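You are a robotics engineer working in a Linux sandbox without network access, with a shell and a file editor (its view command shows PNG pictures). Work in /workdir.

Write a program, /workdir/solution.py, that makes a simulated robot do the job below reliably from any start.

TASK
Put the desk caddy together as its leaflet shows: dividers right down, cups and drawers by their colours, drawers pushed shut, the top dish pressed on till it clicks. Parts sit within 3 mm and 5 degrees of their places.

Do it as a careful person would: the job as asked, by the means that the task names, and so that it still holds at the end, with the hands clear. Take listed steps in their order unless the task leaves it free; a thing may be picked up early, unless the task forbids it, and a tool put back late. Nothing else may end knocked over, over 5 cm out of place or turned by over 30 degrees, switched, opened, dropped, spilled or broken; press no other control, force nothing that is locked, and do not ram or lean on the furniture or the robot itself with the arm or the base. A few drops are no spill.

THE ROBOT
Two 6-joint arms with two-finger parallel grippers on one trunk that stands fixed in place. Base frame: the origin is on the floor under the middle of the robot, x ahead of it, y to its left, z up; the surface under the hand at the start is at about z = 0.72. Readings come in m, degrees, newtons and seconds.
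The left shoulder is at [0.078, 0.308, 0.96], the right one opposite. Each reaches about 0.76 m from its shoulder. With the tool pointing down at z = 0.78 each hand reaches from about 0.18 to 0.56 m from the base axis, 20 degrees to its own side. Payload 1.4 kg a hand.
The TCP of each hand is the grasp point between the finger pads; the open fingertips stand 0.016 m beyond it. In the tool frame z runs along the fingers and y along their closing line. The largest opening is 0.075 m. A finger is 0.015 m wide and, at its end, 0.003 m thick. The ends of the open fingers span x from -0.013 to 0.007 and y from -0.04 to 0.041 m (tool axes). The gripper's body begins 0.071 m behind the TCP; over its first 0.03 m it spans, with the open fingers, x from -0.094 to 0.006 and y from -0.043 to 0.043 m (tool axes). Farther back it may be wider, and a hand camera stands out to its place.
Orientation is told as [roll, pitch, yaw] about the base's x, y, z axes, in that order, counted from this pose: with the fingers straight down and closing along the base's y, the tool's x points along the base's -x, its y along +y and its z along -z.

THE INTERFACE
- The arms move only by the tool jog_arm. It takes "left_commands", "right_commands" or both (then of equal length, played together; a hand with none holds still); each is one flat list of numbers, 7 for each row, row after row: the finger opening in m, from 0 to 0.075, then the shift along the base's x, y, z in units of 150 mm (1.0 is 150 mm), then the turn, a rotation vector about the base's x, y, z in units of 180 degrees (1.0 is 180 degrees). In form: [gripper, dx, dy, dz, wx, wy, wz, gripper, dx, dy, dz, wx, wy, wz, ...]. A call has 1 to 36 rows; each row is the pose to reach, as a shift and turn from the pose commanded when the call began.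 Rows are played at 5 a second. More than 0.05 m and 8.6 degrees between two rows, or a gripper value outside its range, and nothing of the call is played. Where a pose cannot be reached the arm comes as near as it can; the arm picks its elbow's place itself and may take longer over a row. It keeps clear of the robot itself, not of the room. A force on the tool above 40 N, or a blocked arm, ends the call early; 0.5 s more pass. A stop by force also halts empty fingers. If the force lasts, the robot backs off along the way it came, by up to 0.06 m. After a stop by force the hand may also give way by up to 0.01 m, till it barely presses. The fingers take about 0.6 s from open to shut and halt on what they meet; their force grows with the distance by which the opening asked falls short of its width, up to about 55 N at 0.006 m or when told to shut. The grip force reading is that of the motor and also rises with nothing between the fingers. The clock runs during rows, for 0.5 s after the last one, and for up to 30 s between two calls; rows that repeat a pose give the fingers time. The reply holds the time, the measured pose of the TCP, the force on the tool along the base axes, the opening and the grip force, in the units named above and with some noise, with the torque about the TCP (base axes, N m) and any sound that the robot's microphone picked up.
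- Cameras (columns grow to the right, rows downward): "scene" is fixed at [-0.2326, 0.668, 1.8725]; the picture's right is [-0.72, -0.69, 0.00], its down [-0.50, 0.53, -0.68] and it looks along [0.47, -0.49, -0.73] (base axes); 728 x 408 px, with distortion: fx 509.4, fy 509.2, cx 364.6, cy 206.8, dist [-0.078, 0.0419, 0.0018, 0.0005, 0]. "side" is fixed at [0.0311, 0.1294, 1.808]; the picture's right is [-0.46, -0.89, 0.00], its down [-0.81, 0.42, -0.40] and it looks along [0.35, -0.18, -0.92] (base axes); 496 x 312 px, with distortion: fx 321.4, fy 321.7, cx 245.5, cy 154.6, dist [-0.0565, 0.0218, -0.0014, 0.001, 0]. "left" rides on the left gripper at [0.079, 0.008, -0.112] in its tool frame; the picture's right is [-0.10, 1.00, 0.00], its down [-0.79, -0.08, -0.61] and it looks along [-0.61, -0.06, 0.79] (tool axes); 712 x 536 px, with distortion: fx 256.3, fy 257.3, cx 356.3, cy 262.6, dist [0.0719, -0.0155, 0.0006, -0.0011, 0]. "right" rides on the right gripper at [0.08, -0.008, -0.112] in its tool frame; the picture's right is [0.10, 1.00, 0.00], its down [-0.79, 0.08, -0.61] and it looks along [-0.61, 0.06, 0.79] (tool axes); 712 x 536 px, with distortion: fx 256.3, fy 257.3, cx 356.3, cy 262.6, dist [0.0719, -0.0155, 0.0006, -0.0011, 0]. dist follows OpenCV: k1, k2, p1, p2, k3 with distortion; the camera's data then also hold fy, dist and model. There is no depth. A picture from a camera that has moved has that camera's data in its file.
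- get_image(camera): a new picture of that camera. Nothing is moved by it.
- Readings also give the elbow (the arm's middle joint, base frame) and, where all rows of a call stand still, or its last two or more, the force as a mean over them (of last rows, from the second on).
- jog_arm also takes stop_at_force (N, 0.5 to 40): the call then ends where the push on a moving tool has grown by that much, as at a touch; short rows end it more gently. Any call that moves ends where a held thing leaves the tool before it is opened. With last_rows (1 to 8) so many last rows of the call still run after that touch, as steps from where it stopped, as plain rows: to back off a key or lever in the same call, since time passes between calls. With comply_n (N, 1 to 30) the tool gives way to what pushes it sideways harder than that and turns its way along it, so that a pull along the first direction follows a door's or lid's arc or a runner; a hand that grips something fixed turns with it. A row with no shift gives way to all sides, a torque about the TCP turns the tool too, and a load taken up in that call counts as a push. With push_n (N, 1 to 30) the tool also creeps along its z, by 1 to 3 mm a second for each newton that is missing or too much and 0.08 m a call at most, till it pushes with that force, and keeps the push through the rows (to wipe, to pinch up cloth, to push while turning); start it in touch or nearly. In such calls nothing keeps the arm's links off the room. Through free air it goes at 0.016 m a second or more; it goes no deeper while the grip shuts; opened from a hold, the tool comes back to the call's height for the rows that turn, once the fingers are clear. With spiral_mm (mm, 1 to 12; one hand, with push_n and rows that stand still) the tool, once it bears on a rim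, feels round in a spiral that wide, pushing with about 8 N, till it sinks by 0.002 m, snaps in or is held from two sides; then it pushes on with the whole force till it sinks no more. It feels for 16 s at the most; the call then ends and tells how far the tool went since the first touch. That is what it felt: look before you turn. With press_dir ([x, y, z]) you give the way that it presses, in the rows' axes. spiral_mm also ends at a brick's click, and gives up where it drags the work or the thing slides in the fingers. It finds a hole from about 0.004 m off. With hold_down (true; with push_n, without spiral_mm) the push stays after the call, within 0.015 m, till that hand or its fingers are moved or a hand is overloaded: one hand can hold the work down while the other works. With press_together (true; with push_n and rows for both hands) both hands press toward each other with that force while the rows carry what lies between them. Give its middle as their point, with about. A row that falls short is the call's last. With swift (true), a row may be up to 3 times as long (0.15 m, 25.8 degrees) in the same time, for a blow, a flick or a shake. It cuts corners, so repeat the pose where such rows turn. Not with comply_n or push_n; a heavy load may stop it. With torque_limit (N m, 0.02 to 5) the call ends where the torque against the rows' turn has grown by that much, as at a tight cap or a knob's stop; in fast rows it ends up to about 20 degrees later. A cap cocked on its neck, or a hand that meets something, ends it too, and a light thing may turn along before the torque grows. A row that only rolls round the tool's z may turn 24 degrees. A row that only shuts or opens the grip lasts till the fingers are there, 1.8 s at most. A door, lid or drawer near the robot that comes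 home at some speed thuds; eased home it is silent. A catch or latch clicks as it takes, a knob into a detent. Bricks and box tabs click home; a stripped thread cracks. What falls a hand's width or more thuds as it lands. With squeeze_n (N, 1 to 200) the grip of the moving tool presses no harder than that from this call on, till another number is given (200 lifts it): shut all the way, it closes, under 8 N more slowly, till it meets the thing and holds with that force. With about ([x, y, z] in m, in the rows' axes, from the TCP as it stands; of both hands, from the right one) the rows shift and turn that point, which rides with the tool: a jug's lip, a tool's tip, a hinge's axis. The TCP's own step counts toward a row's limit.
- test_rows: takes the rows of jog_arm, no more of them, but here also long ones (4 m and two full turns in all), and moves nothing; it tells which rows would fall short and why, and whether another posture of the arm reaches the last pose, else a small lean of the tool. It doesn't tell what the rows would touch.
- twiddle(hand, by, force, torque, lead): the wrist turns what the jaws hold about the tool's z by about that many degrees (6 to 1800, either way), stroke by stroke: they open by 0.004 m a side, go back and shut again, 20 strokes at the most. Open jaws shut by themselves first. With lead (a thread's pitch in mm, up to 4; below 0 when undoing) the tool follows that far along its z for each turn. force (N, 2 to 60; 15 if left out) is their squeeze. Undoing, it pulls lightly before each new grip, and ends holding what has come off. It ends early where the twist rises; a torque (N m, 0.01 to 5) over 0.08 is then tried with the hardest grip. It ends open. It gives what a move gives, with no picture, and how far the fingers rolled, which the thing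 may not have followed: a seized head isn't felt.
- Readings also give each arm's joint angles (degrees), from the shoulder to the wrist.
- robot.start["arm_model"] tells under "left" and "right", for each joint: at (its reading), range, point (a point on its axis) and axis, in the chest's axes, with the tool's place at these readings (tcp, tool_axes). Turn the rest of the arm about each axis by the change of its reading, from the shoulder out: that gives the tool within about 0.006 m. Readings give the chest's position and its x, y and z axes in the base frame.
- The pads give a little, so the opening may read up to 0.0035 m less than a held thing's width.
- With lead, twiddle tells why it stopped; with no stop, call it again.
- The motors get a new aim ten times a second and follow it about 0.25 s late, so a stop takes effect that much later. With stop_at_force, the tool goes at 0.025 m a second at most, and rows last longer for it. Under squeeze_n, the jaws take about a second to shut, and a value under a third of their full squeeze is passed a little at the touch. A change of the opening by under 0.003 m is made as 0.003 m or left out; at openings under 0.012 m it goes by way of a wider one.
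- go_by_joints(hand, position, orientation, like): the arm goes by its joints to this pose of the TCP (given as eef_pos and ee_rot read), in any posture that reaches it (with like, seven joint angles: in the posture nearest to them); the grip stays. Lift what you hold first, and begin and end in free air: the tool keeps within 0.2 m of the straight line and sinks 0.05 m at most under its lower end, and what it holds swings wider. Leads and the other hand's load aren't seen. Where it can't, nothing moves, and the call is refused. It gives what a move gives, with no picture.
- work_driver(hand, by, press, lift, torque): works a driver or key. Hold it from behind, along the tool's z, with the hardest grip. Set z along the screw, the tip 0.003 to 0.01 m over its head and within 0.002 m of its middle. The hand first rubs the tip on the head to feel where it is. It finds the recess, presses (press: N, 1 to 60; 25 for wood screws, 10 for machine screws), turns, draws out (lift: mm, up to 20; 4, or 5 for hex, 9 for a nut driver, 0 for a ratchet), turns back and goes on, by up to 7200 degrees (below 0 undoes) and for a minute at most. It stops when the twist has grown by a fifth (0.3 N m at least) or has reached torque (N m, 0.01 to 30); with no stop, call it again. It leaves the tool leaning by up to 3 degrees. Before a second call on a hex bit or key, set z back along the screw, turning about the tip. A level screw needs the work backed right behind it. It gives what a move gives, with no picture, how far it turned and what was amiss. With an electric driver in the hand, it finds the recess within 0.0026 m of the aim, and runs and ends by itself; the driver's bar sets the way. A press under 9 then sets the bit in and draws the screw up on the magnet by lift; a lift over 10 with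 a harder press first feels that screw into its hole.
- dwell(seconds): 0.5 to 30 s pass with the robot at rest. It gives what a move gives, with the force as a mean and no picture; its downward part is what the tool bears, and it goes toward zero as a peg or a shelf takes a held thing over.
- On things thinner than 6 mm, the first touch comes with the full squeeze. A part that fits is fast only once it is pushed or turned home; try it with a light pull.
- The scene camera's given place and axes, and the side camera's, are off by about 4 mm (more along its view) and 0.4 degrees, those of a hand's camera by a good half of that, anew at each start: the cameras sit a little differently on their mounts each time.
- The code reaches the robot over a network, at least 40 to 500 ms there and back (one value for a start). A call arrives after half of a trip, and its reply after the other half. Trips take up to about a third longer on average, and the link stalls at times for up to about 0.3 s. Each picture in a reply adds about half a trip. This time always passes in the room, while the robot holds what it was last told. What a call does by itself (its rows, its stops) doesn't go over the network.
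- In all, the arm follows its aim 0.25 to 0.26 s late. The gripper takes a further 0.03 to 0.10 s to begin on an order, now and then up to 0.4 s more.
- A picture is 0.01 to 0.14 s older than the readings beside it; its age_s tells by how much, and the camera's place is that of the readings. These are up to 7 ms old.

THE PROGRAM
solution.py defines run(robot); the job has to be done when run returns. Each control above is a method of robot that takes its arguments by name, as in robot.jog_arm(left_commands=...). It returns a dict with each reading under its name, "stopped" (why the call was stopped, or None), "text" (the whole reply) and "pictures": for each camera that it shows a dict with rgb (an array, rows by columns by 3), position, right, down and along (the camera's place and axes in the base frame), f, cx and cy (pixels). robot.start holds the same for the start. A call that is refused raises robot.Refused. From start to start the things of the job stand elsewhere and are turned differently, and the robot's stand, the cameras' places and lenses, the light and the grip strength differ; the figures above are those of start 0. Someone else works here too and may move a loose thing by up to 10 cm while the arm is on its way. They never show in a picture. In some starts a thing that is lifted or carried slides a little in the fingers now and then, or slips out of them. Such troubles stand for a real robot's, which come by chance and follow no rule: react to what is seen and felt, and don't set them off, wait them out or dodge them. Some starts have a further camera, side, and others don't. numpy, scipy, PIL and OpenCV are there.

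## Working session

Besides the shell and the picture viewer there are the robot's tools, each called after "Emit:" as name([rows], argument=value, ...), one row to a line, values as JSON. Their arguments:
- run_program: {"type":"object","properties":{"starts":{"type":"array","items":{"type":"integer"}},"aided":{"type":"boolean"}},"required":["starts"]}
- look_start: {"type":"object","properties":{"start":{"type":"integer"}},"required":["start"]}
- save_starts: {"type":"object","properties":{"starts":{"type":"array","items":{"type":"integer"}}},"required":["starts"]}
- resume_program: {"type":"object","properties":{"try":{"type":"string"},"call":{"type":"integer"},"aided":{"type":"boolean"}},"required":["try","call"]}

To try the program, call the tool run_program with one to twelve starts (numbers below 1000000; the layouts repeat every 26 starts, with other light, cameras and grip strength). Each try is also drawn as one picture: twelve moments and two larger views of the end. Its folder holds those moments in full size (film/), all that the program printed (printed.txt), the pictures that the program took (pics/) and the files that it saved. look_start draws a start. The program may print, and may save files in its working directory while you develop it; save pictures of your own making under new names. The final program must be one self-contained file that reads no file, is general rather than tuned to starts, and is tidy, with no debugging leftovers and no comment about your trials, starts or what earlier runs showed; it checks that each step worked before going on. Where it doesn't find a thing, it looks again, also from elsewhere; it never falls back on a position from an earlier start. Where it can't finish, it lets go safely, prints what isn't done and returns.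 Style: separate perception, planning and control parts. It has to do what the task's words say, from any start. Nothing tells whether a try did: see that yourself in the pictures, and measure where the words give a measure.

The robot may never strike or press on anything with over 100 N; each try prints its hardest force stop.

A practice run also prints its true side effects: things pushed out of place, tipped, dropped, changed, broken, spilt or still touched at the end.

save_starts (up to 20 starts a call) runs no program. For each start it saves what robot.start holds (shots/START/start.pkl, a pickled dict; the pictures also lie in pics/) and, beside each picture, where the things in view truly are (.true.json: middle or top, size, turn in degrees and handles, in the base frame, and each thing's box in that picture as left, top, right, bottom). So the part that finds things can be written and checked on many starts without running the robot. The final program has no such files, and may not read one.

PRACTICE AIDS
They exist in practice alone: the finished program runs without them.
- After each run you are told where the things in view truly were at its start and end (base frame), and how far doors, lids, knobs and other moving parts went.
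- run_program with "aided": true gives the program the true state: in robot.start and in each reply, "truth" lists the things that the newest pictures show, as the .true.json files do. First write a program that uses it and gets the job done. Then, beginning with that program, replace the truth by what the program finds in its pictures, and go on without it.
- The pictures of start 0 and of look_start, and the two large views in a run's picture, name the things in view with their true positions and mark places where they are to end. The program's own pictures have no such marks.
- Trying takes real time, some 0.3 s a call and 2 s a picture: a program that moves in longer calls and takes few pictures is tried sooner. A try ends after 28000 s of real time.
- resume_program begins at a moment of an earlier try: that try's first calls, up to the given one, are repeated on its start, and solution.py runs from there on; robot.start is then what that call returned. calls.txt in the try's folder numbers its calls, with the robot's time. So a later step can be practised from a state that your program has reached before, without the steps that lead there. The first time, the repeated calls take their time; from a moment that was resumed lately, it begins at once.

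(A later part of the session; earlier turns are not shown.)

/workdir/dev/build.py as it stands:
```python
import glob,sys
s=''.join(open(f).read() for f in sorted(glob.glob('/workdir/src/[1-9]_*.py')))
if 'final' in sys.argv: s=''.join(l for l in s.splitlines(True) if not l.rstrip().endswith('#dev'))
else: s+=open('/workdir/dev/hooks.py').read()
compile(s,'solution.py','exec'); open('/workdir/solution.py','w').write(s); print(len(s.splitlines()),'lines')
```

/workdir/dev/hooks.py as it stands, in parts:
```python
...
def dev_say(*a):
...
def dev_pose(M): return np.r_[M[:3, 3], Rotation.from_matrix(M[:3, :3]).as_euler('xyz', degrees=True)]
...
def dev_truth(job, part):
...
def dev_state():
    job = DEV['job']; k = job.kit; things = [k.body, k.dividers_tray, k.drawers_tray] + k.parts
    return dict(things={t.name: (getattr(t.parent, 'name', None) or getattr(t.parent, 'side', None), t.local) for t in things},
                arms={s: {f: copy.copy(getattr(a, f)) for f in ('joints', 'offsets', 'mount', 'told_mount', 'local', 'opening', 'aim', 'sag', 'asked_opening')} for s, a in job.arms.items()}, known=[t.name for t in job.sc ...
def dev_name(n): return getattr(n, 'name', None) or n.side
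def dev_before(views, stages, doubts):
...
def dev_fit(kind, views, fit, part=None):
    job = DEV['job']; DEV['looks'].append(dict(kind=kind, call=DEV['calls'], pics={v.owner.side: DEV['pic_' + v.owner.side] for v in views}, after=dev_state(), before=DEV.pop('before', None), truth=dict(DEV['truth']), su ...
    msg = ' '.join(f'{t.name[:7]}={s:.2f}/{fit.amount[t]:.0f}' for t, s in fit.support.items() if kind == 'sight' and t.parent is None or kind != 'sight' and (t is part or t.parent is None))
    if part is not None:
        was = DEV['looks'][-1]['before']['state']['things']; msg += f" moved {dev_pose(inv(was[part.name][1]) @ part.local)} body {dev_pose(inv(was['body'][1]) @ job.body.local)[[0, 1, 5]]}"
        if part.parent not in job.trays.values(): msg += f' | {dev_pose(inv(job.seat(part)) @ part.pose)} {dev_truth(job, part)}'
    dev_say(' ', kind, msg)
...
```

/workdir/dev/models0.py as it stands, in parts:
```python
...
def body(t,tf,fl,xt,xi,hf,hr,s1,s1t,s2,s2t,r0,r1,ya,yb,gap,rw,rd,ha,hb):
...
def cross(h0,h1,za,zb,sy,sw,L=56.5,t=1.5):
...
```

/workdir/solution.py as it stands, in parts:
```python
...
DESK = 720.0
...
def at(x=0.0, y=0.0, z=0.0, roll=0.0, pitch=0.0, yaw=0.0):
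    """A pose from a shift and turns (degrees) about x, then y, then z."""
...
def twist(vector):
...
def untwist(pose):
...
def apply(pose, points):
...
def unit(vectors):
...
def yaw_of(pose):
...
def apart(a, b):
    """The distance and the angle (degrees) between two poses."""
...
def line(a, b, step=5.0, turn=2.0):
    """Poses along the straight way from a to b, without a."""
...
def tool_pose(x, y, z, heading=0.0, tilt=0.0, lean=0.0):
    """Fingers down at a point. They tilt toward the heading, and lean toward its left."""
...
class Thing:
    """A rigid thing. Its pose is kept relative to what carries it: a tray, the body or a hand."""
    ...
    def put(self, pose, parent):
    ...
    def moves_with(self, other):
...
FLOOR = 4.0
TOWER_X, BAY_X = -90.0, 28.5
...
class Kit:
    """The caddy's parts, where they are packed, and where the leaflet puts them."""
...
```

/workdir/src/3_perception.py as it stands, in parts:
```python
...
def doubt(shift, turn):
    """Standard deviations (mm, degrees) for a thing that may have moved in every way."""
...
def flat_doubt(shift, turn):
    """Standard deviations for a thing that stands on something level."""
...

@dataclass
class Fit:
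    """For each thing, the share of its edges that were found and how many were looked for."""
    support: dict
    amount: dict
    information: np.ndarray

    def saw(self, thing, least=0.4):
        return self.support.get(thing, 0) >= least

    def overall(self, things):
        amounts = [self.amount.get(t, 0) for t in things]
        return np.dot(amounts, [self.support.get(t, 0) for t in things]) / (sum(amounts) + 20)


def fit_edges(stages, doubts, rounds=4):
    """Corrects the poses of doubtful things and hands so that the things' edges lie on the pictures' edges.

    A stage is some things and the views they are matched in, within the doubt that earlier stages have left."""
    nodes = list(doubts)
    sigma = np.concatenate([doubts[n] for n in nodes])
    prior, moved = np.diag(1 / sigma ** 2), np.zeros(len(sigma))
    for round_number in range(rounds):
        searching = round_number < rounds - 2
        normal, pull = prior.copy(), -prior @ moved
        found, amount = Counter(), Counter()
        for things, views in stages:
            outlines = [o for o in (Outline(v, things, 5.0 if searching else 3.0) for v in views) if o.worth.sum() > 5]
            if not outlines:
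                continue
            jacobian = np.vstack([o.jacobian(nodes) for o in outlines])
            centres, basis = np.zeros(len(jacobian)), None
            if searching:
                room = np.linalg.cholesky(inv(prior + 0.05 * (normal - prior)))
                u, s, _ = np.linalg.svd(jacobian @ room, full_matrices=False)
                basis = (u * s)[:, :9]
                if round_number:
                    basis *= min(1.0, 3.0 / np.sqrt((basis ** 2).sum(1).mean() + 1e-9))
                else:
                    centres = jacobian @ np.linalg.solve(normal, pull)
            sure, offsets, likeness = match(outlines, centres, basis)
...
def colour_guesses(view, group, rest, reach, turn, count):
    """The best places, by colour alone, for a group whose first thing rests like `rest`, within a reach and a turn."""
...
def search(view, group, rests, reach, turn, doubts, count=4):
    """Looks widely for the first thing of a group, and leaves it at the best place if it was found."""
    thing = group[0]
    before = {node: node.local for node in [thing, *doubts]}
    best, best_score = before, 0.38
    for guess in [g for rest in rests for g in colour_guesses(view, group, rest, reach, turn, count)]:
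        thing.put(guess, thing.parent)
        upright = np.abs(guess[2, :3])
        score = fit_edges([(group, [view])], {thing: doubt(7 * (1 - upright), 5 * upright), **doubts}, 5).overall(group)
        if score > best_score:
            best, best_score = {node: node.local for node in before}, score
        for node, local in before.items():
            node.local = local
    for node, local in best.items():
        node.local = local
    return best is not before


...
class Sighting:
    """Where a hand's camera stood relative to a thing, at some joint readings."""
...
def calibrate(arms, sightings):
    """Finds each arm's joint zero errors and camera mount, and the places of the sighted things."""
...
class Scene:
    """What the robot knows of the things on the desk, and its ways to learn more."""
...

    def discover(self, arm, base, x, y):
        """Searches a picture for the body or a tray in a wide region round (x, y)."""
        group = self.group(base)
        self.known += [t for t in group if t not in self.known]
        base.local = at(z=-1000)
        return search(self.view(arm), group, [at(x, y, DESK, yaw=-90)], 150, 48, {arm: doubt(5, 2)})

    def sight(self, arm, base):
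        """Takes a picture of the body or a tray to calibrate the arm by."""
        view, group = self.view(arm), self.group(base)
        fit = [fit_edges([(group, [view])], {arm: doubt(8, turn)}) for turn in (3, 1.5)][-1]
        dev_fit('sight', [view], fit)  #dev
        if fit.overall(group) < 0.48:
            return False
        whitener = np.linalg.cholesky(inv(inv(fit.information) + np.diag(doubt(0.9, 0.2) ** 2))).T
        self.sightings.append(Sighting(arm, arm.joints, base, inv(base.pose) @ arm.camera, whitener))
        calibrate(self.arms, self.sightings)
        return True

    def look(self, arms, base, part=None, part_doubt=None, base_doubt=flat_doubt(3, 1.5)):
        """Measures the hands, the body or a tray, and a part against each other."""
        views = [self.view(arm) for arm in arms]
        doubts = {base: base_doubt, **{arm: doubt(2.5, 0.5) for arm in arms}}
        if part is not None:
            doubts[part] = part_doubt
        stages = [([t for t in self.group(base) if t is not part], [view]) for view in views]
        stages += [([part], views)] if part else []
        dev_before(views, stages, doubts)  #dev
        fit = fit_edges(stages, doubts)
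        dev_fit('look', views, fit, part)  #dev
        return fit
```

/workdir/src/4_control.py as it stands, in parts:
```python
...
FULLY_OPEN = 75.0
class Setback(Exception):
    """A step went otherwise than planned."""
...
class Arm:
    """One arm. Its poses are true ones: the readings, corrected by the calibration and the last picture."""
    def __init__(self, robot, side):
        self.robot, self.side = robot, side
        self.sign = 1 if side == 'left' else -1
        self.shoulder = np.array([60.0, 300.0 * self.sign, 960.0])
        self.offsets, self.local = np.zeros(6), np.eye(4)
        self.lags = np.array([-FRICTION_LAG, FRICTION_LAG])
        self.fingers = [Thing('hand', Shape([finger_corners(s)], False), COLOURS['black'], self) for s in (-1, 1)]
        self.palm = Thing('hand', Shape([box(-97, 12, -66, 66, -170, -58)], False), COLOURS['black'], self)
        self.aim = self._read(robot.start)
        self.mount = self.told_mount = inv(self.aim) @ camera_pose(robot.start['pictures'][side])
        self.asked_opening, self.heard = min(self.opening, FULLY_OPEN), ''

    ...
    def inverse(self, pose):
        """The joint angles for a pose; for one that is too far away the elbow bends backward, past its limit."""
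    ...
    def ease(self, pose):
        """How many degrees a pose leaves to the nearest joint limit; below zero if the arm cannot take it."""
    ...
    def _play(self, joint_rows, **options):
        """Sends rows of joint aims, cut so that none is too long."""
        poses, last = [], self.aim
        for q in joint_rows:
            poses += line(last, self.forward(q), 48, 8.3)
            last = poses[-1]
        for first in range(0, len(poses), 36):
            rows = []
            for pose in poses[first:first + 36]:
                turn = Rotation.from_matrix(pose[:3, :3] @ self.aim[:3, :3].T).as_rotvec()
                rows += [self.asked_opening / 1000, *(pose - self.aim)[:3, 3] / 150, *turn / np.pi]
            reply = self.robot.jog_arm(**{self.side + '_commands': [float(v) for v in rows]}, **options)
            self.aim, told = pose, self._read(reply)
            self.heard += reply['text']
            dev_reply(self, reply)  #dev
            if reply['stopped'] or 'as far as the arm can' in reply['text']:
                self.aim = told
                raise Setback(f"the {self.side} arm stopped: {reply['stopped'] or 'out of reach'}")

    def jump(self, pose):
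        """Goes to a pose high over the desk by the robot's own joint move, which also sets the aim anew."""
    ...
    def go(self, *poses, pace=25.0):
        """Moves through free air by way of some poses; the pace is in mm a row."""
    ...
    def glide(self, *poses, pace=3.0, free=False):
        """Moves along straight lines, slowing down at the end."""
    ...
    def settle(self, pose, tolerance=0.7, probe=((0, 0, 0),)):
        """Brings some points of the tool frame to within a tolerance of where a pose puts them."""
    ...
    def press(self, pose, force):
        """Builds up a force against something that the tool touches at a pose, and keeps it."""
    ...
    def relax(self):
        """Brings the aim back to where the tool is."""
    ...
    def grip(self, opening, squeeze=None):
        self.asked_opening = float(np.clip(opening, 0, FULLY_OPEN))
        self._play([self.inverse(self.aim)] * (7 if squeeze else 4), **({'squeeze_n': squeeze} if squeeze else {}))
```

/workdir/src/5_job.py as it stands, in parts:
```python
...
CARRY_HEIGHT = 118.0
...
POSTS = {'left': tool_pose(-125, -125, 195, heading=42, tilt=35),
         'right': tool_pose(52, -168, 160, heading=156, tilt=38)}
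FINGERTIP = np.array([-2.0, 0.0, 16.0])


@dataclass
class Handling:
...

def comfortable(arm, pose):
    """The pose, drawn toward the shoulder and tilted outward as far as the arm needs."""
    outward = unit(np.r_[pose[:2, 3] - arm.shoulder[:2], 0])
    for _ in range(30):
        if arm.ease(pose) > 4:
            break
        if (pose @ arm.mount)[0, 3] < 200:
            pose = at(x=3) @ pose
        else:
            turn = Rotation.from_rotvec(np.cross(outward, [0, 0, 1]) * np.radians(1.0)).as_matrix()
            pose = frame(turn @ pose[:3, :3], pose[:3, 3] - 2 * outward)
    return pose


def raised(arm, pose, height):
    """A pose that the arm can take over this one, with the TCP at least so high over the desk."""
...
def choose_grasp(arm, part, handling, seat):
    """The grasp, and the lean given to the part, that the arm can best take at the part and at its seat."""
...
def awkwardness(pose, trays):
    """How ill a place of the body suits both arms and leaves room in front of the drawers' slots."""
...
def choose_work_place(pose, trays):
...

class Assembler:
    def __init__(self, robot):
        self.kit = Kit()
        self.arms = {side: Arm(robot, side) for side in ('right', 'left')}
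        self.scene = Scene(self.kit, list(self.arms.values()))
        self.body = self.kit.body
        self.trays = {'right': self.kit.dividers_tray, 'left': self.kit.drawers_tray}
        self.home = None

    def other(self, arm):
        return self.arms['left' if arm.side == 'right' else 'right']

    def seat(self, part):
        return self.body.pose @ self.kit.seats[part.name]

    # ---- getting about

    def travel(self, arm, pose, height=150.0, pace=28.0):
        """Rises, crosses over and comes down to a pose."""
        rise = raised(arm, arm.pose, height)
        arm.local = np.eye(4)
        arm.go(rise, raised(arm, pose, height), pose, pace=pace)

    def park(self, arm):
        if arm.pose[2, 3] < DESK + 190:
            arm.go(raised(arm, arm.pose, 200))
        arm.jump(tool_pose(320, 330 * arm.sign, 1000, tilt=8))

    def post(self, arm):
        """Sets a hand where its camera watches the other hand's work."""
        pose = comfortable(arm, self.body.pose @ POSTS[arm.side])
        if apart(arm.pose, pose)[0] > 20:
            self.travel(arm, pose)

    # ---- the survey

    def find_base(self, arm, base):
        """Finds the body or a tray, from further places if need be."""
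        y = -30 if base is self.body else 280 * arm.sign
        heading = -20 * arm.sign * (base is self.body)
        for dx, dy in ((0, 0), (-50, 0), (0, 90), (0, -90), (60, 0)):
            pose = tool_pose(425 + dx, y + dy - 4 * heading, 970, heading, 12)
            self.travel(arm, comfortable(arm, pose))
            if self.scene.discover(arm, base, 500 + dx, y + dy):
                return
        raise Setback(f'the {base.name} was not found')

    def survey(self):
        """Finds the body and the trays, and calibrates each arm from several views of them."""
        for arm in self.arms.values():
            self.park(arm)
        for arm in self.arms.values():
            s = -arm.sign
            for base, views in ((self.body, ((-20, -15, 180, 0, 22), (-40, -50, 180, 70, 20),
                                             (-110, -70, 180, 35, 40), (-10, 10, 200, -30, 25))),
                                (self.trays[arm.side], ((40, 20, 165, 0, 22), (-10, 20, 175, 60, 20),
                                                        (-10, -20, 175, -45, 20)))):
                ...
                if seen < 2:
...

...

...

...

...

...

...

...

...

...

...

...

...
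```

```bash
cd /workdir; python3 - <<'EOF'
s=open('src/5_job.py').read()
a=s.index("@dataclass\nclass Handling"); b=s.index("def comfortable")
s=s[:a]+'''@dataclass
class Handling:
    """How a kind of part is held and put in.

    grasps: tool poses in the part's axes, the best first.
    way: the part's poses in the axes of its seat, from just outside to where it is let go.
    play: the doubt about its pose once it is in."""
    side: str
    width: float
    squeeze: float
    grasps: list
    way: list
    play: np.ndarray
    leans: tuple = (0,)


def handling_of(part):
    top = part.shape.high[2]
    if 'long' in part.name:
        rim = 50 + (top - 54) * 0.72
        return Handling('right', 3, 50, [tool_pose(0, 0, top - 11, 180, tilt) for tilt in (18, 25, 32)],
                        [at(4, 0, rim + 7), at(-0.8, 0, rim + 3, pitch=0.5), at(-1.2, 0, rim - 3, pitch=0.5),
                         at(-0.5, 0, rim - 17), at()], doubt((0.7, 0.6, 3), (0.5, 1.5, 0.4)), tuple(range(0, 21, 2)))
    if 'cross' in part.name:
        return Handling('right', 3, 50, [tool_pose(0, -7, 54, 90, tilt) for tilt in (18, 21)],
                        [at(0, -3, 80), at(0, -3, 72), at(0, -1, 62), at(0, 0.5, 57), at(0, 0.8, 33), at()],
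                        doubt((0.7, 0.7, 3), (1.5, 1.0, 1.0)))
    if 'cup' in part.name:
        rim = 74 if 'blue' in part.name else 55
        return Handling('right', 54, 15, [tool_pose(0, 0, top - 1, 90, tilt) for tilt in (14, 19, 24, 30)],
                        [at(z=rim + 7), at()], doubt((1, 1, 3), 1.2))
    if 'drawer' in part.name:
        return Handling('left', 53, 22, [tool_pose(0, -42, 22, 90, tilt) for tilt in (30, 26, 22, 34)],
                        [at(0, -122, 0.5), at(0, -66, 0.5)], doubt((0.6, 4, 0.6), 0.6))
    return Handling('left', 53, 18, [tool_pose(0, 0, 26, 90, tilt) for tilt in (16, 21, 26, 31)],
                    [at(z=13), at(z=2)], doubt((1, 1, 2), (1.2, 2, 1)))


def wiggle(place, ahead, size):
    """Poses that circle round a place, across the way ahead, and twist about it."""
    u = unit(np.cross(ahead, [1, 0, 0]))
    v = np.cross(ahead, u)
    return [place @ twist(size * np.r_[np.cos(a) * u + np.sin(a) * v, 0.008 * np.sin(1.5 * a) * ahead])
            for a in np.linspace(0, 4 * np.pi, 13)] + [place]


'''+s[b:]
a=s.index("class Assembler:")
s=s[:a]+'''class Assembler:
    def __init__(self, robot):
        self.kit = Kit()
        self.arms = {side: Arm(robot, side) for side in ('right', 'left')}
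        self.scene = Scene(self.kit, list(self.arms.values()))
        self.body = self.kit.body
        self.trays = {'right': self.kit.dividers_tray, 'left': self.kit.drawers_tray}
        self.home = None

    def other(self, arm):
        return self.arms['left' if arm.side == 'right' else 'right']

    def seat(self, part):
        return self.body.pose @ self.kit.seats[part.name]

    def offset(self, part):
        """The part's pose in the axes of its seat."""
        return inv(self.seat(part)) @ part.pose

    # ---- getting about

    def safe_height(self, arm):
        """How high over the desk the TCP must be for the hand and its load to pass over everything."""
        loads = [apply(p.pose, p.shape.corners)[:, 2].min() for p in self.kit.parts if p.parent is arm]
        return max([150] + [CARRY_HEIGHT + arm.pose[2, 3] - low for low in loads])

    def travel(self, arm, pose, pace=25.0):
        """Rises, crosses over and comes down to a pose."""
        height = self.safe_height(arm)
        rise = raised(arm, arm.pose, height)
        arm.local = np.eye(4)
        arm.go(rise, raised(arm, pose, height), pose, pace=pace)

    def park(self, arm):
        pose = tool_pose(340, 310 * arm.sign, 960, tilt=10)
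        if apart(arm.pose, pose)[0] > 40:
            self.travel(arm, pose)

    def post(self, arm):
        """Sets a hand where its camera watches the other hand's work."""
        pose = comfortable(arm, self.body.pose @ POSTS[arm.side])
        if apart(arm.pose, pose)[0] > 20:
            if norm(self.other(arm).pose[:2, 3] - pose[:2, 3]) < 260:
                self.park(self.other(arm))
            self.travel(arm, pose)

    def lookouts(self, arm, x, y):
        """Takes a hand to one place after another from which it sees the desk round a point."""
        heading = np.clip(np.degrees(np.arctan2(y - arm.shoulder[1], x - arm.shoulder[0])), -25, 25)
        for dx, dy in ((0, 0), (-50, 0), (0, 90), (0, -90), (60, 0)):
            pose = at(x + dx, y + dy, 970, yaw=heading) @ tool_pose(-80, 0, 0, tilt=12)
            self.travel(arm, comfortable(arm, pose))
            yield x + dx, y + dy

    # ---- finding things

    def find_base(self, arm, base, x, y):
        """Finds the body or a tray round a point."""
        if not any(self.scene.discover(arm, base, *place) for place in self.lookouts(arm, x, y)):
            raise Setback(f'the {base.name} was not found')

    def survey(self):
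        """Finds the body and the trays, and calibrates each arm from several views of them."""
        for arm in self.arms.values():
            arm.jump(tool_pose(340, 310 * arm.sign, 980, tilt=10))
        for arm in self.arms.values():
            self.survey_base(arm, self.body, -30, BODY_VIEWS)
            self.survey_base(arm, self.trays[arm.side], 280 * arm.sign, TRAY_VIEWS)
            self.park(arm)
        self.home = self.body.pose

    def survey_base(self, arm, base, y, views):
        for _ in range(3):
            self.find_base(arm, base, 505, y)
            seen = [self.scene.sight(arm, base)]
            for dx, dy, z, heading, tilt in views:
                place = at(*base.pose[:3, 3]) @ tool_pose(dx, -dy * arm.sign, z, -heading * arm.sign, tilt)
                self.travel(arm, comfortable(arm, place))
                seen.append(self.scene.sight(arm, base))
            if sum(seen) >= 3 and any(seen[-2:]):
                return
            self.scene.forget(base)
        raise Setback(f'the {base.name} could not be measured')

    def check_body(self, arm):
        """Makes sure where the body is, looking for it widely if it has moved."""
        if self.scene.look([arm], self.body, base_doubt=flat_doubt(6, 3)).saw(self.body):
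            return
        before = self.body.pose
        self.park(self.other(arm))
        self.find_base(arm, self.body, *before[:2, 3])
        if apart(before, self.body.pose)[0] > 20:
            self.home = self.body.pose

    def find_part(self, arm, part):
        """Finds a part that is not where it was."""
        tray = self.trays[arm.side]
        self.park(self.other(arm))
        for place in self.lookouts(arm, *part.pose[:2, 3]):
            if not self.scene.look([arm], tray, base_doubt=flat_doubt(6, 3)).saw(tray, 0.35):
                self.scene.discover(arm, tray, *tray.pose[:2, 3])
            if part.parent is tray and self.scene.look([arm], tray, part, flat_doubt(6, 4)).saw(part, 0.5):
                return
            if self.scene.seek(arm, part, *place):
                return
        raise Setback(f'the {part.name} was not found')

    # ---- the body

    def shift_body(self, goal):
        """Slides the body over the desk by its tower."""
        arm = self.arms['left']
        self.park(self.other(arm))
        grasps = [tool_pose(TOWER_X, 0, 96, 90, tilt) for tilt in range(24, 61, 6)]
        grasp = max(grasps, key=lambda g: min(16, arm.ease(at(z=30) @ self.body.pose @ g), arm.ease(goal @ g)))
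        arm.grip(FULLY_OPEN)
        self.travel(arm, raised(arm, self.body.pose @ grasp, 160))
        self.close_in(arm, self.body, None, grasp, 140)
        arm.grip(0, 25)
        held = inv(arm.pose) @ self.body.pose
        arm.glide(goal @ grasp, pace=4)
        arm.relax()
        slid = arm.pose @ held
        self.body.local = at(*slid[:2, 3], DESK, yaw=yaw_of(slid))
        arm.grip(FULLY_OPEN)
        arm.glide(raised(arm, arm.pose, 160), pace=10)
        self.check_body(arm)

    def make_handy(self):
        """Slides the body to where both arms work well on it, unless it stands there."""
        trays = list(self.trays.values())
        for _ in range(2):
            goal = choose_work_place(self.body.pose, trays)
            dev_say('body', dev_pose(self.body.pose), awkwardness(self.body.pose, trays), dev_pose(goal), awkwardness(goal, trays))  #dev
            if awkwardness(self.body.pose, trays) < awkwardness(goal, trays) + 3:
                return
            self.shift_body(goal)

    # ---- picking up

    def close_in(self, arm, base, part, grasp, hover):
        """Brings the open fingers down round a part, or the body, looking again on the way."""
        thing = part or base
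        for height in (hover, hover - 30, 0, None):
            if not self.scene.look([arm], base, part, doubt((3, 3, 1), (0.5, 0.5, 2))).saw(thing, 0.33):
                raise Setback(f'the {thing.name} is not where it was')
            goal = raised(arm, thing.pose @ grasp, height or 0)
            if height is None:
                return arm.settle(goal, 1.2)
            arm.glide(goal, pace=6, free=bool(height))
            if apart(arm.pose, goal)[0] > 6:
                raise Setback(f'the fingers met something near the {thing.name}')

    def pick(self, arm, part, handling):
        base = part.parent or self.trays[arm.side]
        grasp, lean = choose_grasp(arm, part, handling, self.seat(part))
        dev_say('grasp', part.name, 'lean', lean, 'tilt', np.degrees(np.arccos(-grasp[2, 2])), 'ease', arm.ease(part.pose @ at(roll=lean) @ grasp))  #dev
        top = apply(part.pose, part.shape.corners)[:, 2].max() - DESK
        arm.grip(handling.width + 22 + 1.6 * lean)
        self.travel(arm, raised(arm, part.pose @ at(roll=lean) @ grasp, top + 75))
        self.close_in(arm, base, part, at(roll=lean) @ grasp, top + 55)
        arm.grip(0, handling.squeeze)
        dev_say('gripped', arm.opening, untwist(inv(part.pose @ at(roll=lean) @ grasp) @ arm.pose))  #dev
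        if abs(arm.opening - handling.width + 1) > 3:
            raise Setback(f'the fingers missed the {part.name}')
        lifted = part.pose @ at(roll=lean) @ at(z=25) @ grasp
        part.parent, part.local = arm, inv(grasp)
        if base is self.body:
            self.withdraw(arm, part, handling)
        else:
            arm.glide(lifted, pace=4)

    # ---- putting in

    def holding_at(self, part, place):
        """The tool pose that holds a part at a place, in the axes of its seat."""
        return self.seat(part) @ place @ inv(part.local)

    def measure_held(self, arm, part, slide=3.0, turn=2.0):
        """Measures the held part against the body with both cameras; it may have slid between the pads."""
        closing = np.abs(part.local[1, :3])
        for scale in (1, 2, 3):
            room = doubt(scale * slide * (1 - closing) + 1.2 * closing, scale * turn * closing + 0.7 * (1 - closing))
            fit = self.scene.look([arm, self.other(arm)], self.body, part, room)
            if fit.saw(self.body) and fit.saw(part, 0.33):
                return
        raise Setback(f'the {part.name} or the body was not seen')

    def line_up(self, arm, part, start):
        """Brings a held part from above to just outside its seat."""
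        lift = max(22, CARRY_HEIGHT - 5 - (self.kit.seats[part.name] @ start)[2, 3])
        self.travel(arm, comfortable(arm, self.holding_at(part, at(z=lift) @ start)))
        self.measure_held(arm, part, 5.5, 3)
        if lift > 60:
            arm.glide(self.holding_at(part, at(0, -8, 15) @ start), pace=8, free=True)
            self.measure_held(arm, part)
        arm.glide(self.holding_at(part, start), pace=4, free=True)

    def advance(self, arm, part, handling):
        """Feeds a part along its way in short steps, wiggling it where it catches. Tells whether it got there."""
        way, ahead = handling.way, unit((handling.way[-1] - handling.way[0])[:3, 3])
        steps = [p for a, b in zip(way, way[1:]) for p in line(a, b, 5.0)]
        for number, place in enumerate(steps):
            arm.glide(self.holding_at(part, place), pace=2.5)
            if ahead[1] > 0.5 and number % 3 == 2:
                self.measure_held(arm, part)
            dev_say('  way', place[:3, 3], dev_pose(inv(place) @ self.offset(part)))  #dev
            for size in (1.5, 3.0, None):
                if (place - self.offset(part))[:3, 3] @ ahead < 4:
                    break
                if size is None:
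                    return False
                arm.glide(*[self.holding_at(part, p) for p in wiggle(place, ahead, size)])
                self.measure_held(arm, part)
        return True

    def withdraw(self, arm, part, handling):
        """Takes a held part back along its way, till it is outside its seat."""
        start = handling.way[0]
        ahead = unit((handling.way[-1] - start)[:3, 3])
        now = self.offset(part)
        arm.glide(self.holding_at(part, at(*ahead * min(0, (start - now)[:3, 3] @ ahead)) @ now), pace=4)

    def insert(self, arm, part, handling):
        start = handling.way[0]
        self.line_up(arm, part, start)
        for _ in range(4):
            for _ in range(2):
                self.measure_held(arm, part)
                arm.settle(self.holding_at(part, start), 0.9, apply(part.local, part.shape.corners[:4]))
            if self.advance(arm, part, handling):
                break
            self.withdraw(arm, part, handling)
        else:
            raise Setback(f'the {part.name} did not go in')
        if 'drawer' not in part.name:
            arm.press(arm.pose, np.array([0, 0, -6.0]))
        arm.relax()
        self.measure_held(arm, part)
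        part.put(part.pose, self.body)
        arm.grip(handling.width + 14)
        arm.glide(raised(arm, at(z=45) @ arm.pose, 0), pace=8)

    # ---- pushing home

    def with_fingertip(self, point, tilt):
        """The tool pose that sets the shut fingertips at a point of the body."""
        return self.body.pose @ tool_pose(*point, 90, tilt) @ at(*-FINGERTIP)

    def shut_drawer(self, arm, part):
        self.measure_placed(arm, part)
        x, y, z = apply(part.local, (0, -71, 14))
        arm.grip(0, 20)
        start = self.with_fingertip((x, y - 12, z), 45)
        arm.go(at(z=35) @ start)
        arm.glide(start, pace=6, free=True)
        arm.settle(start, 1.5)
        arm.glide(self.with_fingertip((x, -71 + 3, z), 45), pace=4)
        dev_say('  pushed', dev_pose(inv(self.with_fingertip((x, -71, z), 45)) @ arm.pose))  #dev
        arm.glide(self.with_fingertip((x, -71 - 25, z + 10), 45), pace=8)
        arm.go(self.with_fingertip((x, -120, 125), 30))
        part.local = self.kit.seats[part.name]

    def press_dish(self, arm, part):
        arm.grip(0, 20)
        tilt = max((10, 14, 18, 22), key=lambda t: min(12, arm.ease(self.with_fingertip((TOWER_X, 0, 125), t))))
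        arm.go(self.with_fingertip((TOWER_X, 0, 125), tilt))
        touch = self.with_fingertip((TOWER_X, 0, 98), tilt)
        arm.glide(touch)
        arm.heard = ''
        for force in (12, 20, 28, 34):
            arm.press(touch, np.array([0, 0, -force]))
            dev_say('  press', force, dev_pose(inv(touch) @ arm.pose))  #dev
            if 'click' in arm.heard:
                break
        arm.relax()
        arm.glide(self.with_fingertip((TOWER_X, -20, 150), tilt + 8), pace=8)

    def measure_placed(self, arm, part):
        fit = self.scene.look([arm, self.other(arm)], self.body, part, handling_of(part).play, flat_doubt(4, 2))
        if not fit.saw(self.body) or not fit.saw(part, 0.25):
            raise Setback(f'the {part.name} was not seen in the body')

    def is_seated(self, part):
        distance, angle = apart(part.pose, self.seat(part))
        dev_say('SEATED?', part.name, distance, angle, dev_truth(self, part))  #dev
        return distance < 2.2 and angle < 3.5

    # ---- the whole job

    def fit_part(self, part):
        """Takes a part from whatever state it is in to its seat."""
        handling = handling_of(part)
        arm = self.arms[handling.side]
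        if part.parent is not self.arms['left']:
            self.make_handy()
        self.post(self.other(arm))
        if part.parent is not arm:
            self.pick(arm, part, handling)
        self.insert(arm, part, handling)
        if 'drawer' in part.name:
            self.shut_drawer(arm, part)
        if 'dish' in part.name:
            self.press_dish(arm, part)
        self.measure_placed(arm, part)
        if not self.is_seated(part):
            raise Setback(f'the {part.name} is not right home')

    def recover(self, part):
        """After a setback: frees the hands and finds out where things are."""
        handling = handling_of(part)
        arm = self.arms[handling.side]
        for hand in self.arms.values():
            hand.relax()
            if part.parent is not hand and hand.asked_opening == 0:
                hand.grip(hand.opening + 14)
            hand.glide(raised(hand, hand.pose, self.safe_height(hand)), pace=8)
        if part.parent is arm and (arm.lost or abs(arm.opening - handling.width + 1) > 3):
            part.put(part.pose, None)
            arm.grip(FULLY_OPEN)
        self.check_body(self.other(arm) if part.parent is arm else arm)
        if part.parent not in (arm, self.body):
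            self.find_part(arm, part)

    def persist(self, part):
        for attempt in range(6):
            try:
                if attempt:
                    self.recover(part)
                self.fit_part(part)
                return True
            except Setback as setback:
                print(f'Setback: {setback}.')
                dev_say('SETBACK', setback)  #dev
                if attempt >= 2: return False  #dev
        return False

    def assemble(self):
        self.survey()
        done = list(itertools.takewhile(self.persist, self.kit.parts))
        for arm in self.arms.values():
            self.park(arm)
        print('Not done:', ', '.join(p.name for p in self.kit.parts if p not in done) or 'nothing')


def run(robot):
    Assembler(robot).assemble()
'''
s=s.replace("FINGERTIP = np.array([-2.0, 0.0, 16.0])\n","""FINGERTIP = np.array([-2.0, 0.0, 16.0])
BODY_VIEWS = ((-20, -15, 180, 0, 22), (-40, -50, 180, 70, 20), (-110, -70, 180, 35, 40), (-10, 10, 200, -30, 25))
TRAY_VIEWS = ((40, 20, 165, 0, 22), (-10, 20, 175, 60, 20), (-10, -20, 175, -45, 20))
""")
open('src/5_job.py','w').write(s)

s=open('src/4_control.py').read()
s=s.replace("self.asked_opening, self.heard = min(self.opening, FULLY_OPEN), ''","self.asked_opening, self.heard, self.lost = min(self.opening, FULLY_OPEN), '', False")
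s=s.replace("""                self.aim = told
                raise""","""                self.aim = told
                self.lost |= 'left the' in str(reply['stopped'])
                raise""")
s=s.replace("        self.asked_opening = float(np.clip(opening, 0, FULLY_OPEN))\n        self._play([self.inverse(self.aim)] * (7 if squeeze else 4),","        self.asked_opening, self.lost = float(np.clip(opening, 0, FULLY_OPEN)), False\n        self._play([self.inverse(self.aim)] * 4,")
open('src/4_control.py','w').write(s)

s=open('src/3_perception.py').read()
a=s.index("    def discover(")
s=s[:a]+'''    def discover(self, arm, base, x, y):
        """Searches a picture for the body or a tray in a wide region round (x, y)."""
        group = self.group(base)
        self.known += [t for t in [base] + self.kit.parts if t.moves_with(base) and t not in self.known]
        found = search(self.view(arm), group, [at(x, y, DESK, yaw=-90)], 150, 48, {arm: doubt(5, 2)})
        dev_say('  discover', base.name, found, dev_pose(base.pose))  #dev
        return found

    def seek(self, arm, part, x, y):
        """Searches a picture for a loose part in a wide region round (x, y)."""
        found = search(self.view(arm), [part], [at(x, y, DESK + FLOOR)], 140, 180, {arm: doubt(2, 0.5)})
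        if found:
            part.put(part.pose, None)
        dev_say('  seek', part.name, found, dev_pose(part.pose))  #dev
        return found

    def sight(self, arm, base):
        """Takes a picture of the body or a tray to calibrate the arm by."""
        view, group = self.view(arm), self.group(base)
        fit = [fit_edges([(group, [view])], {arm: doubt(8, turn)}) for turn in (3, 1.5)][-1]
        dev_fit('sight', [view], fit)  #dev
        if fit.overall(group) < 0.45:
            return False
        whitener = np.linalg.cholesky(inv(inv(fit.information) + np.diag(doubt(0.9, 0.2) ** 2))).T
        self.sightings.append(Sighting(arm, arm.joints, base, inv(base.pose) @ arm.camera, whitener))
        calibrate(self.arms, self.sightings)
        return True

    def forget(self, base):
        """Ties the sightings so far to the place where a thing stood, as it may have been moved since."""
        former = Thing(base.name, base.shape, base.colour, local=base.pose)
        for sighting in self.sightings:
            if sighting.thing is base:
                sighting.thing = former

    def look(self, arms, base, part=None, part_doubt=None, base_doubt=flat_doubt(3, 1.5)):
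        """Measures the hands, the body or a tray, and a part against each other."""
        views = [self.view(arm) for arm in arms]
        doubts = {base: base_doubt, **{arm: doubt(2.5, 0.5) for arm in arms}}
        stages = [([t for t in self.group(base) if t is not part], [view]) for view in views]
        if part is not None:
            doubts[part] = part_doubt
            stages.append(([part], views))
        before = {node: node.local for node in doubts}
        dev_before(views, stages, doubts)  #dev
        fit = fit_edges(stages, doubts)
        dev_fit('look', views, fit, part)  #dev
        if not fit.saw(part or base, 0.25):
            for node, local in before.items():
                node.local = local
        return fit
'''
s=s.replace("""    best, best_score = before, 0.38
    for guess in [g for rest in rests for g in colour_guesses(view, group, rest, reach, turn, count)]:
""","""    best, best_score = before, 0.38
    thing.put(at(z=-1000), thing.parent)
    for guess in [g for rest in rests for g in colour_guesses(view, group, rest, reach, turn, count)]:
""")
open('src/3_perception.py','w').write(s)
s=open('dev/hooks.py').read()
s=s.replace("'aim', 'sag',","'aim', 'lags',")
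s=s.replace("""msg += f" moved {dev_pose(inv(was[part.name][1]) @ part.local)} body {dev_pose(inv(was['body'][1]) @ job.body.local)[[0, 1, 5]]}\"""","""mv = dev_pose(inv(was[part.name][1]) @ part.local); mb = dev_pose(inv(was['body'][1]) @ job.body.local)[[0, 1, 5]]; msg += f" moved {mv}" * int(abs(mv).max() > .8) + f" body {mb}" * int(abs(mb).max() > .8)""")
s=s.replace("if part.parent not in job.trays.values():","if part.parent and part.parent not in job.trays.values():")
open('dev/hooks.py','w').write(s)
EOF
cd dev; python3 build.py; python3 -m pyflakes ../solution.py 2>&1 | head
```

```text
1378 lines
python3.13: No module named pyflakes
```

Emit:
run_program(starts=[1,5], aided=true)

```text
start 1: the program ran to its end; ended at 234 s after 125 calls; force stops 0; side effects: none; picture: runs/017_start1/film.png
truly, at the start (base frame, m): caddy body middle [0.514, -0.027, 0.77], turned -94.0 degrees; low long divider middle [0.573, -0.285, 0.751], turned -77.0 degrees; tall long divider middle [0.622, -0.274, 0.759], turned -77.0 degrees; sloped cross divider middle [0.475, -0.272, 0.762], turned -77.0 degrees; sloped cross divider middle [0.491, -0.34, 0.762], turned -77.0 degrees; blue pen cup middle [0.366, -0.286, 0.773], turned -77.0 degrees; pink clip cup middle [0.386, -0.374, 0.761], turned -77.0 degrees; red caddy drawer middle [0.384, 0.287, 0.737], turned -90.0 degrees; yellow caddy drawer middle [0.384, 0.201, 0.737], turned -90.0 degrees; green caddy drawer middle [0.539, 0.287, 0.737], turned -90.0 degrees; caddy top dish middle [0.542, 0.201, 0.735], turned -90.0 degrees; caddy drawers tray middle [0.46, 0.244, 0.725], turned -90.0 degrees; caddy dividers tray middle [0.495, -0.303, 0.729], turned -77.0 degrees; loose stack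 of plastic gloves middle [0.584, -0.548, 0.723], its own corners [[0.527, -0.481, 0.722], [0.524, -0.614, 0.723], [0.664, -0.604, 0.723], [0.644, -0.473, 0.722]], 100% lying open
truly, at the end (base frame, m): caddy body middle [0.514, -0.028, 0.77], turned -94.0 degrees; low long divider middle [0.493, -0.055, 0.751], turned -94.0 degrees; tall long divider middle [0.622, -0.274, 0.759], turned -77.0 degrees; sloped cross divider middle [0.476, -0.272, 0.762], turned -77.0 degrees; sloped cross divider middle [0.491, -0.34, 0.762], turned -77.0 degrees; blue pen cup middle [0.366, -0.286, 0.773], turned -77.0 degrees; pink clip cup middle [0.386, -0.374, 0.761], turned -77.0 degrees; red caddy drawer middle [0.384, 0.287, 0.737], turned -90.0 degrees; yellow caddy drawer middle [0.384, 0.201, 0.737], turned -90.0 degrees; green caddy drawer middle [0.539, 0.287, 0.737], turned -90.0 degrees; caddy top dish middle [0.542, 0.201, 0.735], turned -90.0 degrees; caddy drawers tray middle [0.46, 0.244, 0.725], turned -90.0 degrees; caddy dividers tray middle [0.495, -0.303, 0.729], turned -77.0 degrees; packet of large gloves middle [0.611, 0.442, 0.723], its own corners [[0.498, 0.349, 0.721], [0.613, 0.355, 0.72], [0.613, 0.53, 0.72], [0.499, 0.534, 0.726]], 75% lying open; loose stack of plastic gloves middle [0.584, -0.548, 0.723], its own corners [[0.527, -0.481, 0.722], [0.524, -0.614, 0.723], [0.664, -0.604, 0.723], [0.644, -0.473, 0.722]], 100% lying open
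truly, parts that move: upper organiser drawer slides from 0 (shut) to 145 (open) mm: 0 at the start, 0 to 0 on the way, 0 at the end; lower organiser drawer slides from 0 (shut) to 145 (open) mm: 0 at the start, 0 to 0 on the way, 0 at the end
Setback: the fingers met something near the low long divider.
Setback: the low long divider is not right home.
Setback: the low long divider is not where it was.
Not done: low long divider, tall long divider, left cross divider, right cross divider, blue cup, pink cup, red drawer, yellow drawer, green drawer, top dish

start 5: the program ran to its end; ended at 408 s after 261 calls; force stops 0; side effects: none; picture: runs/017_start5/film.png
truly, at the start (base frame, m): caddy body middle [0.513, -0.043, 0.77], turned -96.0 degrees; low long divider middle [0.584, -0.296, 0.751], turned -87.0 degrees; tall long divider middle [0.634, -0.293, 0.759], turned -87.0 degrees; sloped cross divider middle [0.49, -0.267, 0.762], turned -87.0 degrees; sloped cross divider middle [0.494, -0.336, 0.762], turned -87.0 degrees; blue pen cup middle [0.38, -0.263, 0.773], turned -87.0 degrees; pink clip cup middle [0.385, -0.353, 0.761], turned -87.0 degrees; red caddy drawer middle [0.394, 0.261, 0.737], turned -92.0 degrees; yellow caddy drawer middle [0.392, 0.175, 0.737], turned -92.0 degrees; green caddy drawer middle [0.549, 0.256, 0.737], turned -92.0 degrees; caddy top dish middle [0.55, 0.17, 0.735], turned -92.0 degrees; caddy drawers tray middle [0.469, 0.215, 0.725], turned -92.0 degrees; caddy dividers tray middle [0.504, -0.301, 0.729], turned -87.0 degrees
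truly, at the end (base frame, m): caddy body middle [0.514, -0.044, 0.77], turned -90.0 degrees; low long divider middle [0.495, -0.073, 0.751], turned -90.0 degrees; tall long divider middle [0.635, -0.293, 0.759], turned -87.0 degrees; sloped cross divider middle [0.491, -0.267, 0.762], turned -87.0 degrees; sloped cross divider middle [0.495, -0.336, 0.762], turned -87.0 degrees; blue pen cup middle [0.38, -0.263, 0.773], turned -87.0 degrees; pink clip cup middle [0.386, -0.353, 0.761], turned -87.0 degrees; red caddy drawer middle [0.394, 0.261, 0.737], turned -92.0 degrees; yellow caddy drawer middle [0.392, 0.175, 0.737], turned -92.0 degrees; green caddy drawer middle [0.549, 0.256, 0.737], turned -92.0 degrees; caddy top dish middle [0.55, 0.17, 0.735], turned -92.0 degrees; caddy drawers tray middle [0.469, 0.215, 0.725], turned -92.0 degrees; caddy dividers tray middle [0.505, -0.301, 0.729], turned -87.0 degrees; packet of large gloves middle [0.611, 0.442, 0.723], its own corners [[0.498, 0.349, 0.721], [0.613, 0.355, 0.72], [0.613, 0.53, 0.72], [0.499, 0.534, 0.726]], 75% lying open; loose stack of plastic gloves middle [0.584, -0.548, 0.723], its own corners [[0.527, -0.481, 0.722], [0.524, -0.614, 0.723], [0.664, -0.604, 0.723], [0.644, -0.473, 0.722]], 100% lying open
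truly, parts that move: upper organiser drawer slides from 0 (shut) to 145 (open) mm: 0 at the start, 0 to 0 on the way, 0 at the end; lower organiser drawer slides from 0 (shut) to 145 (open) mm: 0 at the start, 0 to 0 on the way, 0 at the end
Setback: the low long divider or the body was not seen.
Setback: the low long divider was not seen in the body.
Setback: the low long divider is not where it was.
Not done: low long divider, tall long divider, left cross divider, right cross divider, blue cup, pink cup, red drawer, yellow drawer, green drawer, top dish
```

```bash
cd /workdir; grep -v sight runs/017_start1/dev.txt | cut -c1-230 | tail -48; echo; grep -v "sight\| way " runs/017_start5/dev.txt | cut -c1-230 | sed -n 10,45p
```

```text
[4 7s]   discover body True [518.5 -30.9 720.    0.    0.  -94.3]
[15 30s]   discover dividers tray True [ 508.  -309.2  720.     0.    -0.   -78.1]
[25 56s]   discover body True [521.2 -22.6 720.    0.    0.  -93.7]
[36 81s]   discover drawers tray True [459.7 245.3 720.   -0.    0.  -90.4]
[44 104s] body [521.5 -32.2 720.    0.    0.  -94.8] 1.6 [509.  -37.2 720.    0.    0.  -90. ] 0.0
[45 108s] grasp low long divider lean 2 tilt 18.0 ease 15.1
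[48 115s]   look divider=0.57/221 low lon=0.72/126
[49 117s] SETBACK the fingers met something near the low long divider
[54 123s]   look body=0.64/49
[57 132s]   look divider=0.63/175
[58 132s]   look divider=0.63/174 low lon=0.73/102
[58 132s] body [520.8 -32.  720.   -0.   -0.  -94.4] 1.5 [509. -37. 720.   0.   0. -90.] 0.0
[59 137s] grasp low long divider lean 0 tilt 18.0 ease 12.3
[62 143s]   look divider=0.57/223 low lon=0.68/119
[64 145s]   look divider=0.55/217 low lon=0.80/209
[66 148s]   look divider=0.40/220 low lon=0.76/150
[68 151s]   look divider=0.34/127 low lon=0.69/132
    settle 1.5 3.1 2.3 0.6[72 157s] gripped 2.1 [ 0.7 -0.4 -0.1  0.  -0.   0. ]
[76 164s]   look body=0.65/608 low lon=0.55/141 moved [ 0.7 -1.1  0.3 -0.2  0.   0.1] | [  3.   -0.5 109.5   0.2   0.2   0.4] true [  3.   -0.9 109. ] yaw 0 tilt 0
[79 168s]   look body=0.69/599 low lon=0.54/140 | [ 2.6 -1.5 52.1 -0.6  0.1  0.3] true [ 3.  -0.9 52. ] yaw 0 tilt 0
    settle 5.4 4.5 2.2 1.4 2.6 1.3[87 177s]   look body=0.69/605 low lon=0.51/140 | [ 3.  -0.6 56.3 -0.3  0.1 -0.2] true [ 3.9  0.2 56. ] yaw -1 tilt 0
    settle 1.6 2.0 1.3 1.5 2.0 2.0[94 187s]   way [ 1.6  0.  55. ] [ 0.8  0.3  0.6  0.1 -0.1  0.1]
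[95 189s]   way [-0.8  0.  53. ] [ 2.2  0.1  0.4 -0.  -0.2  0.1]
[96 190s]   way [-1.  0. 50.] [ 0.9  0.9  0.1  0.1 -0.2  0.2]
[97 191s]   way [-1.2  0.  47. ] [0.4 0.4 1.1 0.1 0.1 0.2]
[98 193s]   way [-1.   0.  42.3] [ 1.5 -1.2 -1.5 -0.2 -0.2  0.1]
[99 194s]   way [-0.7  0.  37.7] [ 1.4 -1.7 -0.8 -0.5 -0.   0.2]
[100 196s]   way [-0.5  0.  33. ] [ 0.9 -1.2  1.1 -0.3  0.1  0.1]
[101 198s]   way [-0.4  0.  28.3] [ 0.7 -1.3 -1.1 -0.3  0.2  0.1]
[102 199s]   way [-0.4  0.  23.6] [ 1.1 -1.9  0.1 -0.5  0.   0.2]
[103 200s]   way [-0.3  0.  18.9] [ 0.9 -2.2 -1.3 -0.3  0.1  0.1]
[104 202s]   way [-0.2  0.  14.1] [ 0.2 -1.4 -0.3 -0.6 -0.1  0.2]
[105 203s]   way [-0.1  0.   9.4] [ 0.8 -1.1  0.2 -0.2  0.   0.1]
[106 205s]   way [-0.1  0.   4.7] [ 0.6 -2.1 -1.5 -0.2 -0.1  0.2]
[107 206s]   way [0. 0. 0.] [ 1.1 -0.3  1.  -0.2 -0.1 -0. ]
[111 209s]   look body=0.69/609 low lon=0.34/78 moved [-0.9 -2.7 -5.5  0.9  0.5 -0. ] | [-1.3 -3.3 -4.9 -0.1  0.7 -0.1] true [-0.1 -0.1  0. ] yaw 0 tilt 0
[115 214s]   look body=0.67/564 low lon=0.31/131 moved [-0.1  0.   3.  -0.1 -0.4  0.1] | [-1.4 -3.3 -2.  -0.2  0.3 -0. ] true [-0.1 -0.1  0. ] yaw 0 tilt 0
[115 214s] SEATED? low long divider 4.1 0.3 true [-0.1 -0.1  0. ] yaw 0 tilt 0
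[115 214s] SETBACK the low long divider is not right home
[120 221s]   look body=0.75/255
[120 221s] body [520.2 -32.2 720.    0.   -0.  -94.7] 1.4 [509.  -37.2 720.    0.    0.  -90. ] 0.0
[120 221s] grasp low long divider lean 0 tilt 18.0 ease 41.6
[123 226s]   look body=0.75/257 low lon=0.32/114 moved [-0.1  3.4  0.4  0.1  0.1  0.1] | [-1.5  0.2 -1.6 -0.1  0.3  0.1] true [-0.1 -0.1  0. ] yaw 0 tilt 0
[123 226s] SETBACK the low long divider is not where it was
[125 234s] END cpu 32.6

    settle 1.6 2.2 2.5 1.3 2.7 0.7[64 133s]   look body=0.64/567
[64 133s] body [511.5 -38.7 720.   -0.    0.  -90.7] 0.1 [509.  -38.7 720.    0.    0.  -90. ] 0.0
[65 137s] grasp low long divider lean 0 tilt 18.0 ease 19.3
[68 144s]   look divider=0.56/231 low lon=0.79/187
[70 146s]   look divider=0.51/211 low lon=0.75/132 moved [ 0.5 -1.   0.4 -1.1 -0.1 -0.1]
[72 149s]   look divider=0.50/224 low lon=0.74/120
[74 152s]   look divider=0.28/122 low lon=0.70/130 moved [-0.9  0.1 -0.7  0.2  0.   0. ]
    settle 3.0 1.9 4.8 6.6 6.1 2.4[81 163s] gripped 2.0 [-0.   0.6 -1.7  0.   0.   0. ]
[85 170s]   look body=0.64/618 low lon=0.52/141 moved [-2.7 -0.1 -1.  -0.3  0.5  0.1] | [  2.1   0.2 106.5  -0.3   0.4   0.1] true [  2.8  -0.5 106. ] yaw 1 tilt 0
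[88 174s]   look body=0.70/623 low lon=0.44/142 | [ 4.8 -0.4 56.3  0.2 -0.4 -0.1] true [ 5.9 -1.4 56. ] yaw 0 tilt 0
    settle 1.6 1.5 0.8[92 177s]   look body=0.71/621 low lon=0.46/142 | [ 4.6  0.5 56.8  0.  -0.1  0.2] true [ 5.8 -0.4 57. ] yaw 1 tilt 0
[105 196s]   look body=0.67/594 low lon=0.44/137 | [ 0.2  3.6 42.5  0.6  0.4 -0.1] true [ 0.5  3.  42. ] yaw 0 tilt 1
[108 202s]   look body=0.68/590 low lon=0.43/139 | [-0.   2.9 42.9  0.6  0.6  0.3] true [ 0.5  2.  43. ] yaw 0 tilt 1
[111 205s]   look body=0.70/593 low lon=0.45/142 | [ 1.4  2.6 53.5  0.4  0.8  0.3] true [ 1.5  2.  53. ] yaw 0 tilt 1
    settle 6.2 4.2 1.9 1.9 1.1 3.4[119 214s]   look body=0.70/634 low lon=0.46/143 | [ 5.5  1.4 57.5  0.1  0.4 -0.3] true [ 6.5  0.  57. ] yaw -1 tilt 0
[132 233s]   look body=0.67/615 low lon=0.46/140 | [ 4.1  0.4 50.4  0.1  0.  -0.3] true [ 4.5 -1.  50. ] yaw -1 tilt 0
[136 240s]   look body=0.67/613 low lon=0.45/140 | [ 4.   0.1 49.6  0.2 -0.3 -0.5] true [ 4.5 -1.  49. ] yaw -1 tilt 1
[139 246s]   look body=0.66/610 low lon=0.45/138 | [ 3.9 -3.8 48.4 -0.7 -0.4 -0.2] true [ 4.5 -4.  48. ] yaw -1 tilt 1
[142 249s]   look body=0.66/638 low lon=0.46/138 | [ 6.7 -4.8 51.5 -1.  -0.6 -0.3] true [ 6.5 -5.  51. ] yaw -1 tilt 1
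    settle 8.3 2.0 1.9 1.8 1.5 1.5[150 257s]   look body=0.70/631 low lon=0.45/142 | [ 5.5  0.5 56.2  0.1  0.1 -0.1] true [ 5.5 -1.  56. ] yaw 0 tilt 0
[161 273s]   look body=0.68/615 low lon=0.45/140 | [ 3.4  0.8 50.5  0.2 -0.  -0.4] true [ 3.5  0.  50. ] yaw -1 tilt 0
[164 280s]   look body=0.67/611 low lon=0.45/137 | [ 3.7 -1.  49.7  0.  -0.2 -0.3] true [ 3.5 -2.  50. ] yaw -1 tilt 0
[167 282s]   look body=0.70/627 low lon=0.45/138 | [ 5.  -1.6 56.1 -0.1 -0.3 -0.3] true [ 5.5 -2.  56. ] yaw -1 tilt 0
    settle 2.4 0.9[170 284s]   look body=0.71/627 low lon=0.44/143 | [ 5.   0.5 57.8  0.2 -0.  -0.1] true [ 5.5 -1.  58. ] yaw 0 tilt 0
[190 312s]   look body=0.69/620 low lon=0.25/100 | [ 0.4 -0.1 -0.3 -1.1  0.4  0. ] true [0.5 0.  0. ] yaw 0 tilt 0
[192 312s]   look body=0.69/618 low lon=0.27/72 | [ 1.1  0.1 -0.7 -1.   0.1  0. ] true [0.5 0.  0. ] yaw 0 tilt 0
[194 312s]   look body=0.69/617 low lon=0.23/68 | [ 1.3  0.  -1.1 -1.1 -0.1  0.1] true [0.5 0.  0. ] yaw 0 tilt 0
[194 312s] SETBACK the low long divider or the body was not seen
[199 322s]   look body=0.57/356
[199 322s] body [510.6 -40.2 720.    0.    0.  -90.5] 0.1 [509.  -40.2 720.    0.    0.  -90. ] 0.0
[202 325s]   look body=0.63/616 low lon=0.52/142 moved [-1.  -0.5  1.6 -0.4  0.2 -0.1] body [ 0.9  0.6 -0. ] | [  3.1  -1.7 109.4  -0.6   0.   -0.2] true [  3.5  -2.  109. ] yaw -1 tilt 1
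[205 329s]   look body=0.71/631 low lon=0.47/139 | [ 6.2  1.3 58.2  0.2 -0.5 -0.4] true [ 6.5  1.  58. ] yaw -1 tilt 1
    settle 3.1 2.6 2.5 1.4 1.1 2.0[213 338s]   look body=0.70/627 low lon=0.46/139 | [ 5.3  0.  56.8 -0.2  0.1 -0. ] true [ 5.5  0.  57. ] yaw 0 tilt 0
[226 356s]   look body=0.67/616 low lon=0.45/141 | [ 3.5  1.7 50.9  0.1  0.1 -0.6] true [ 3.5  1.  51. ] yaw -1 tilt 0
[229 362s]   look body=0.67/573 low lon=0.43/139 | [-0.7  0.9 46.1 -0.1  0.8  0.3] true [ 0.5  1.  46. ] yaw 0 tilt 1
[243 382s]   look body=0.69/620 low lon=0.28/70 moved [ 0.1 -0.1 -1.  -0.  -0.1  0.1] | [ 0.8 -0.  -0.5 -0.7 -0.1 -0. ] true [0.5 0.  0. ] yaw 0 tilt 0
```

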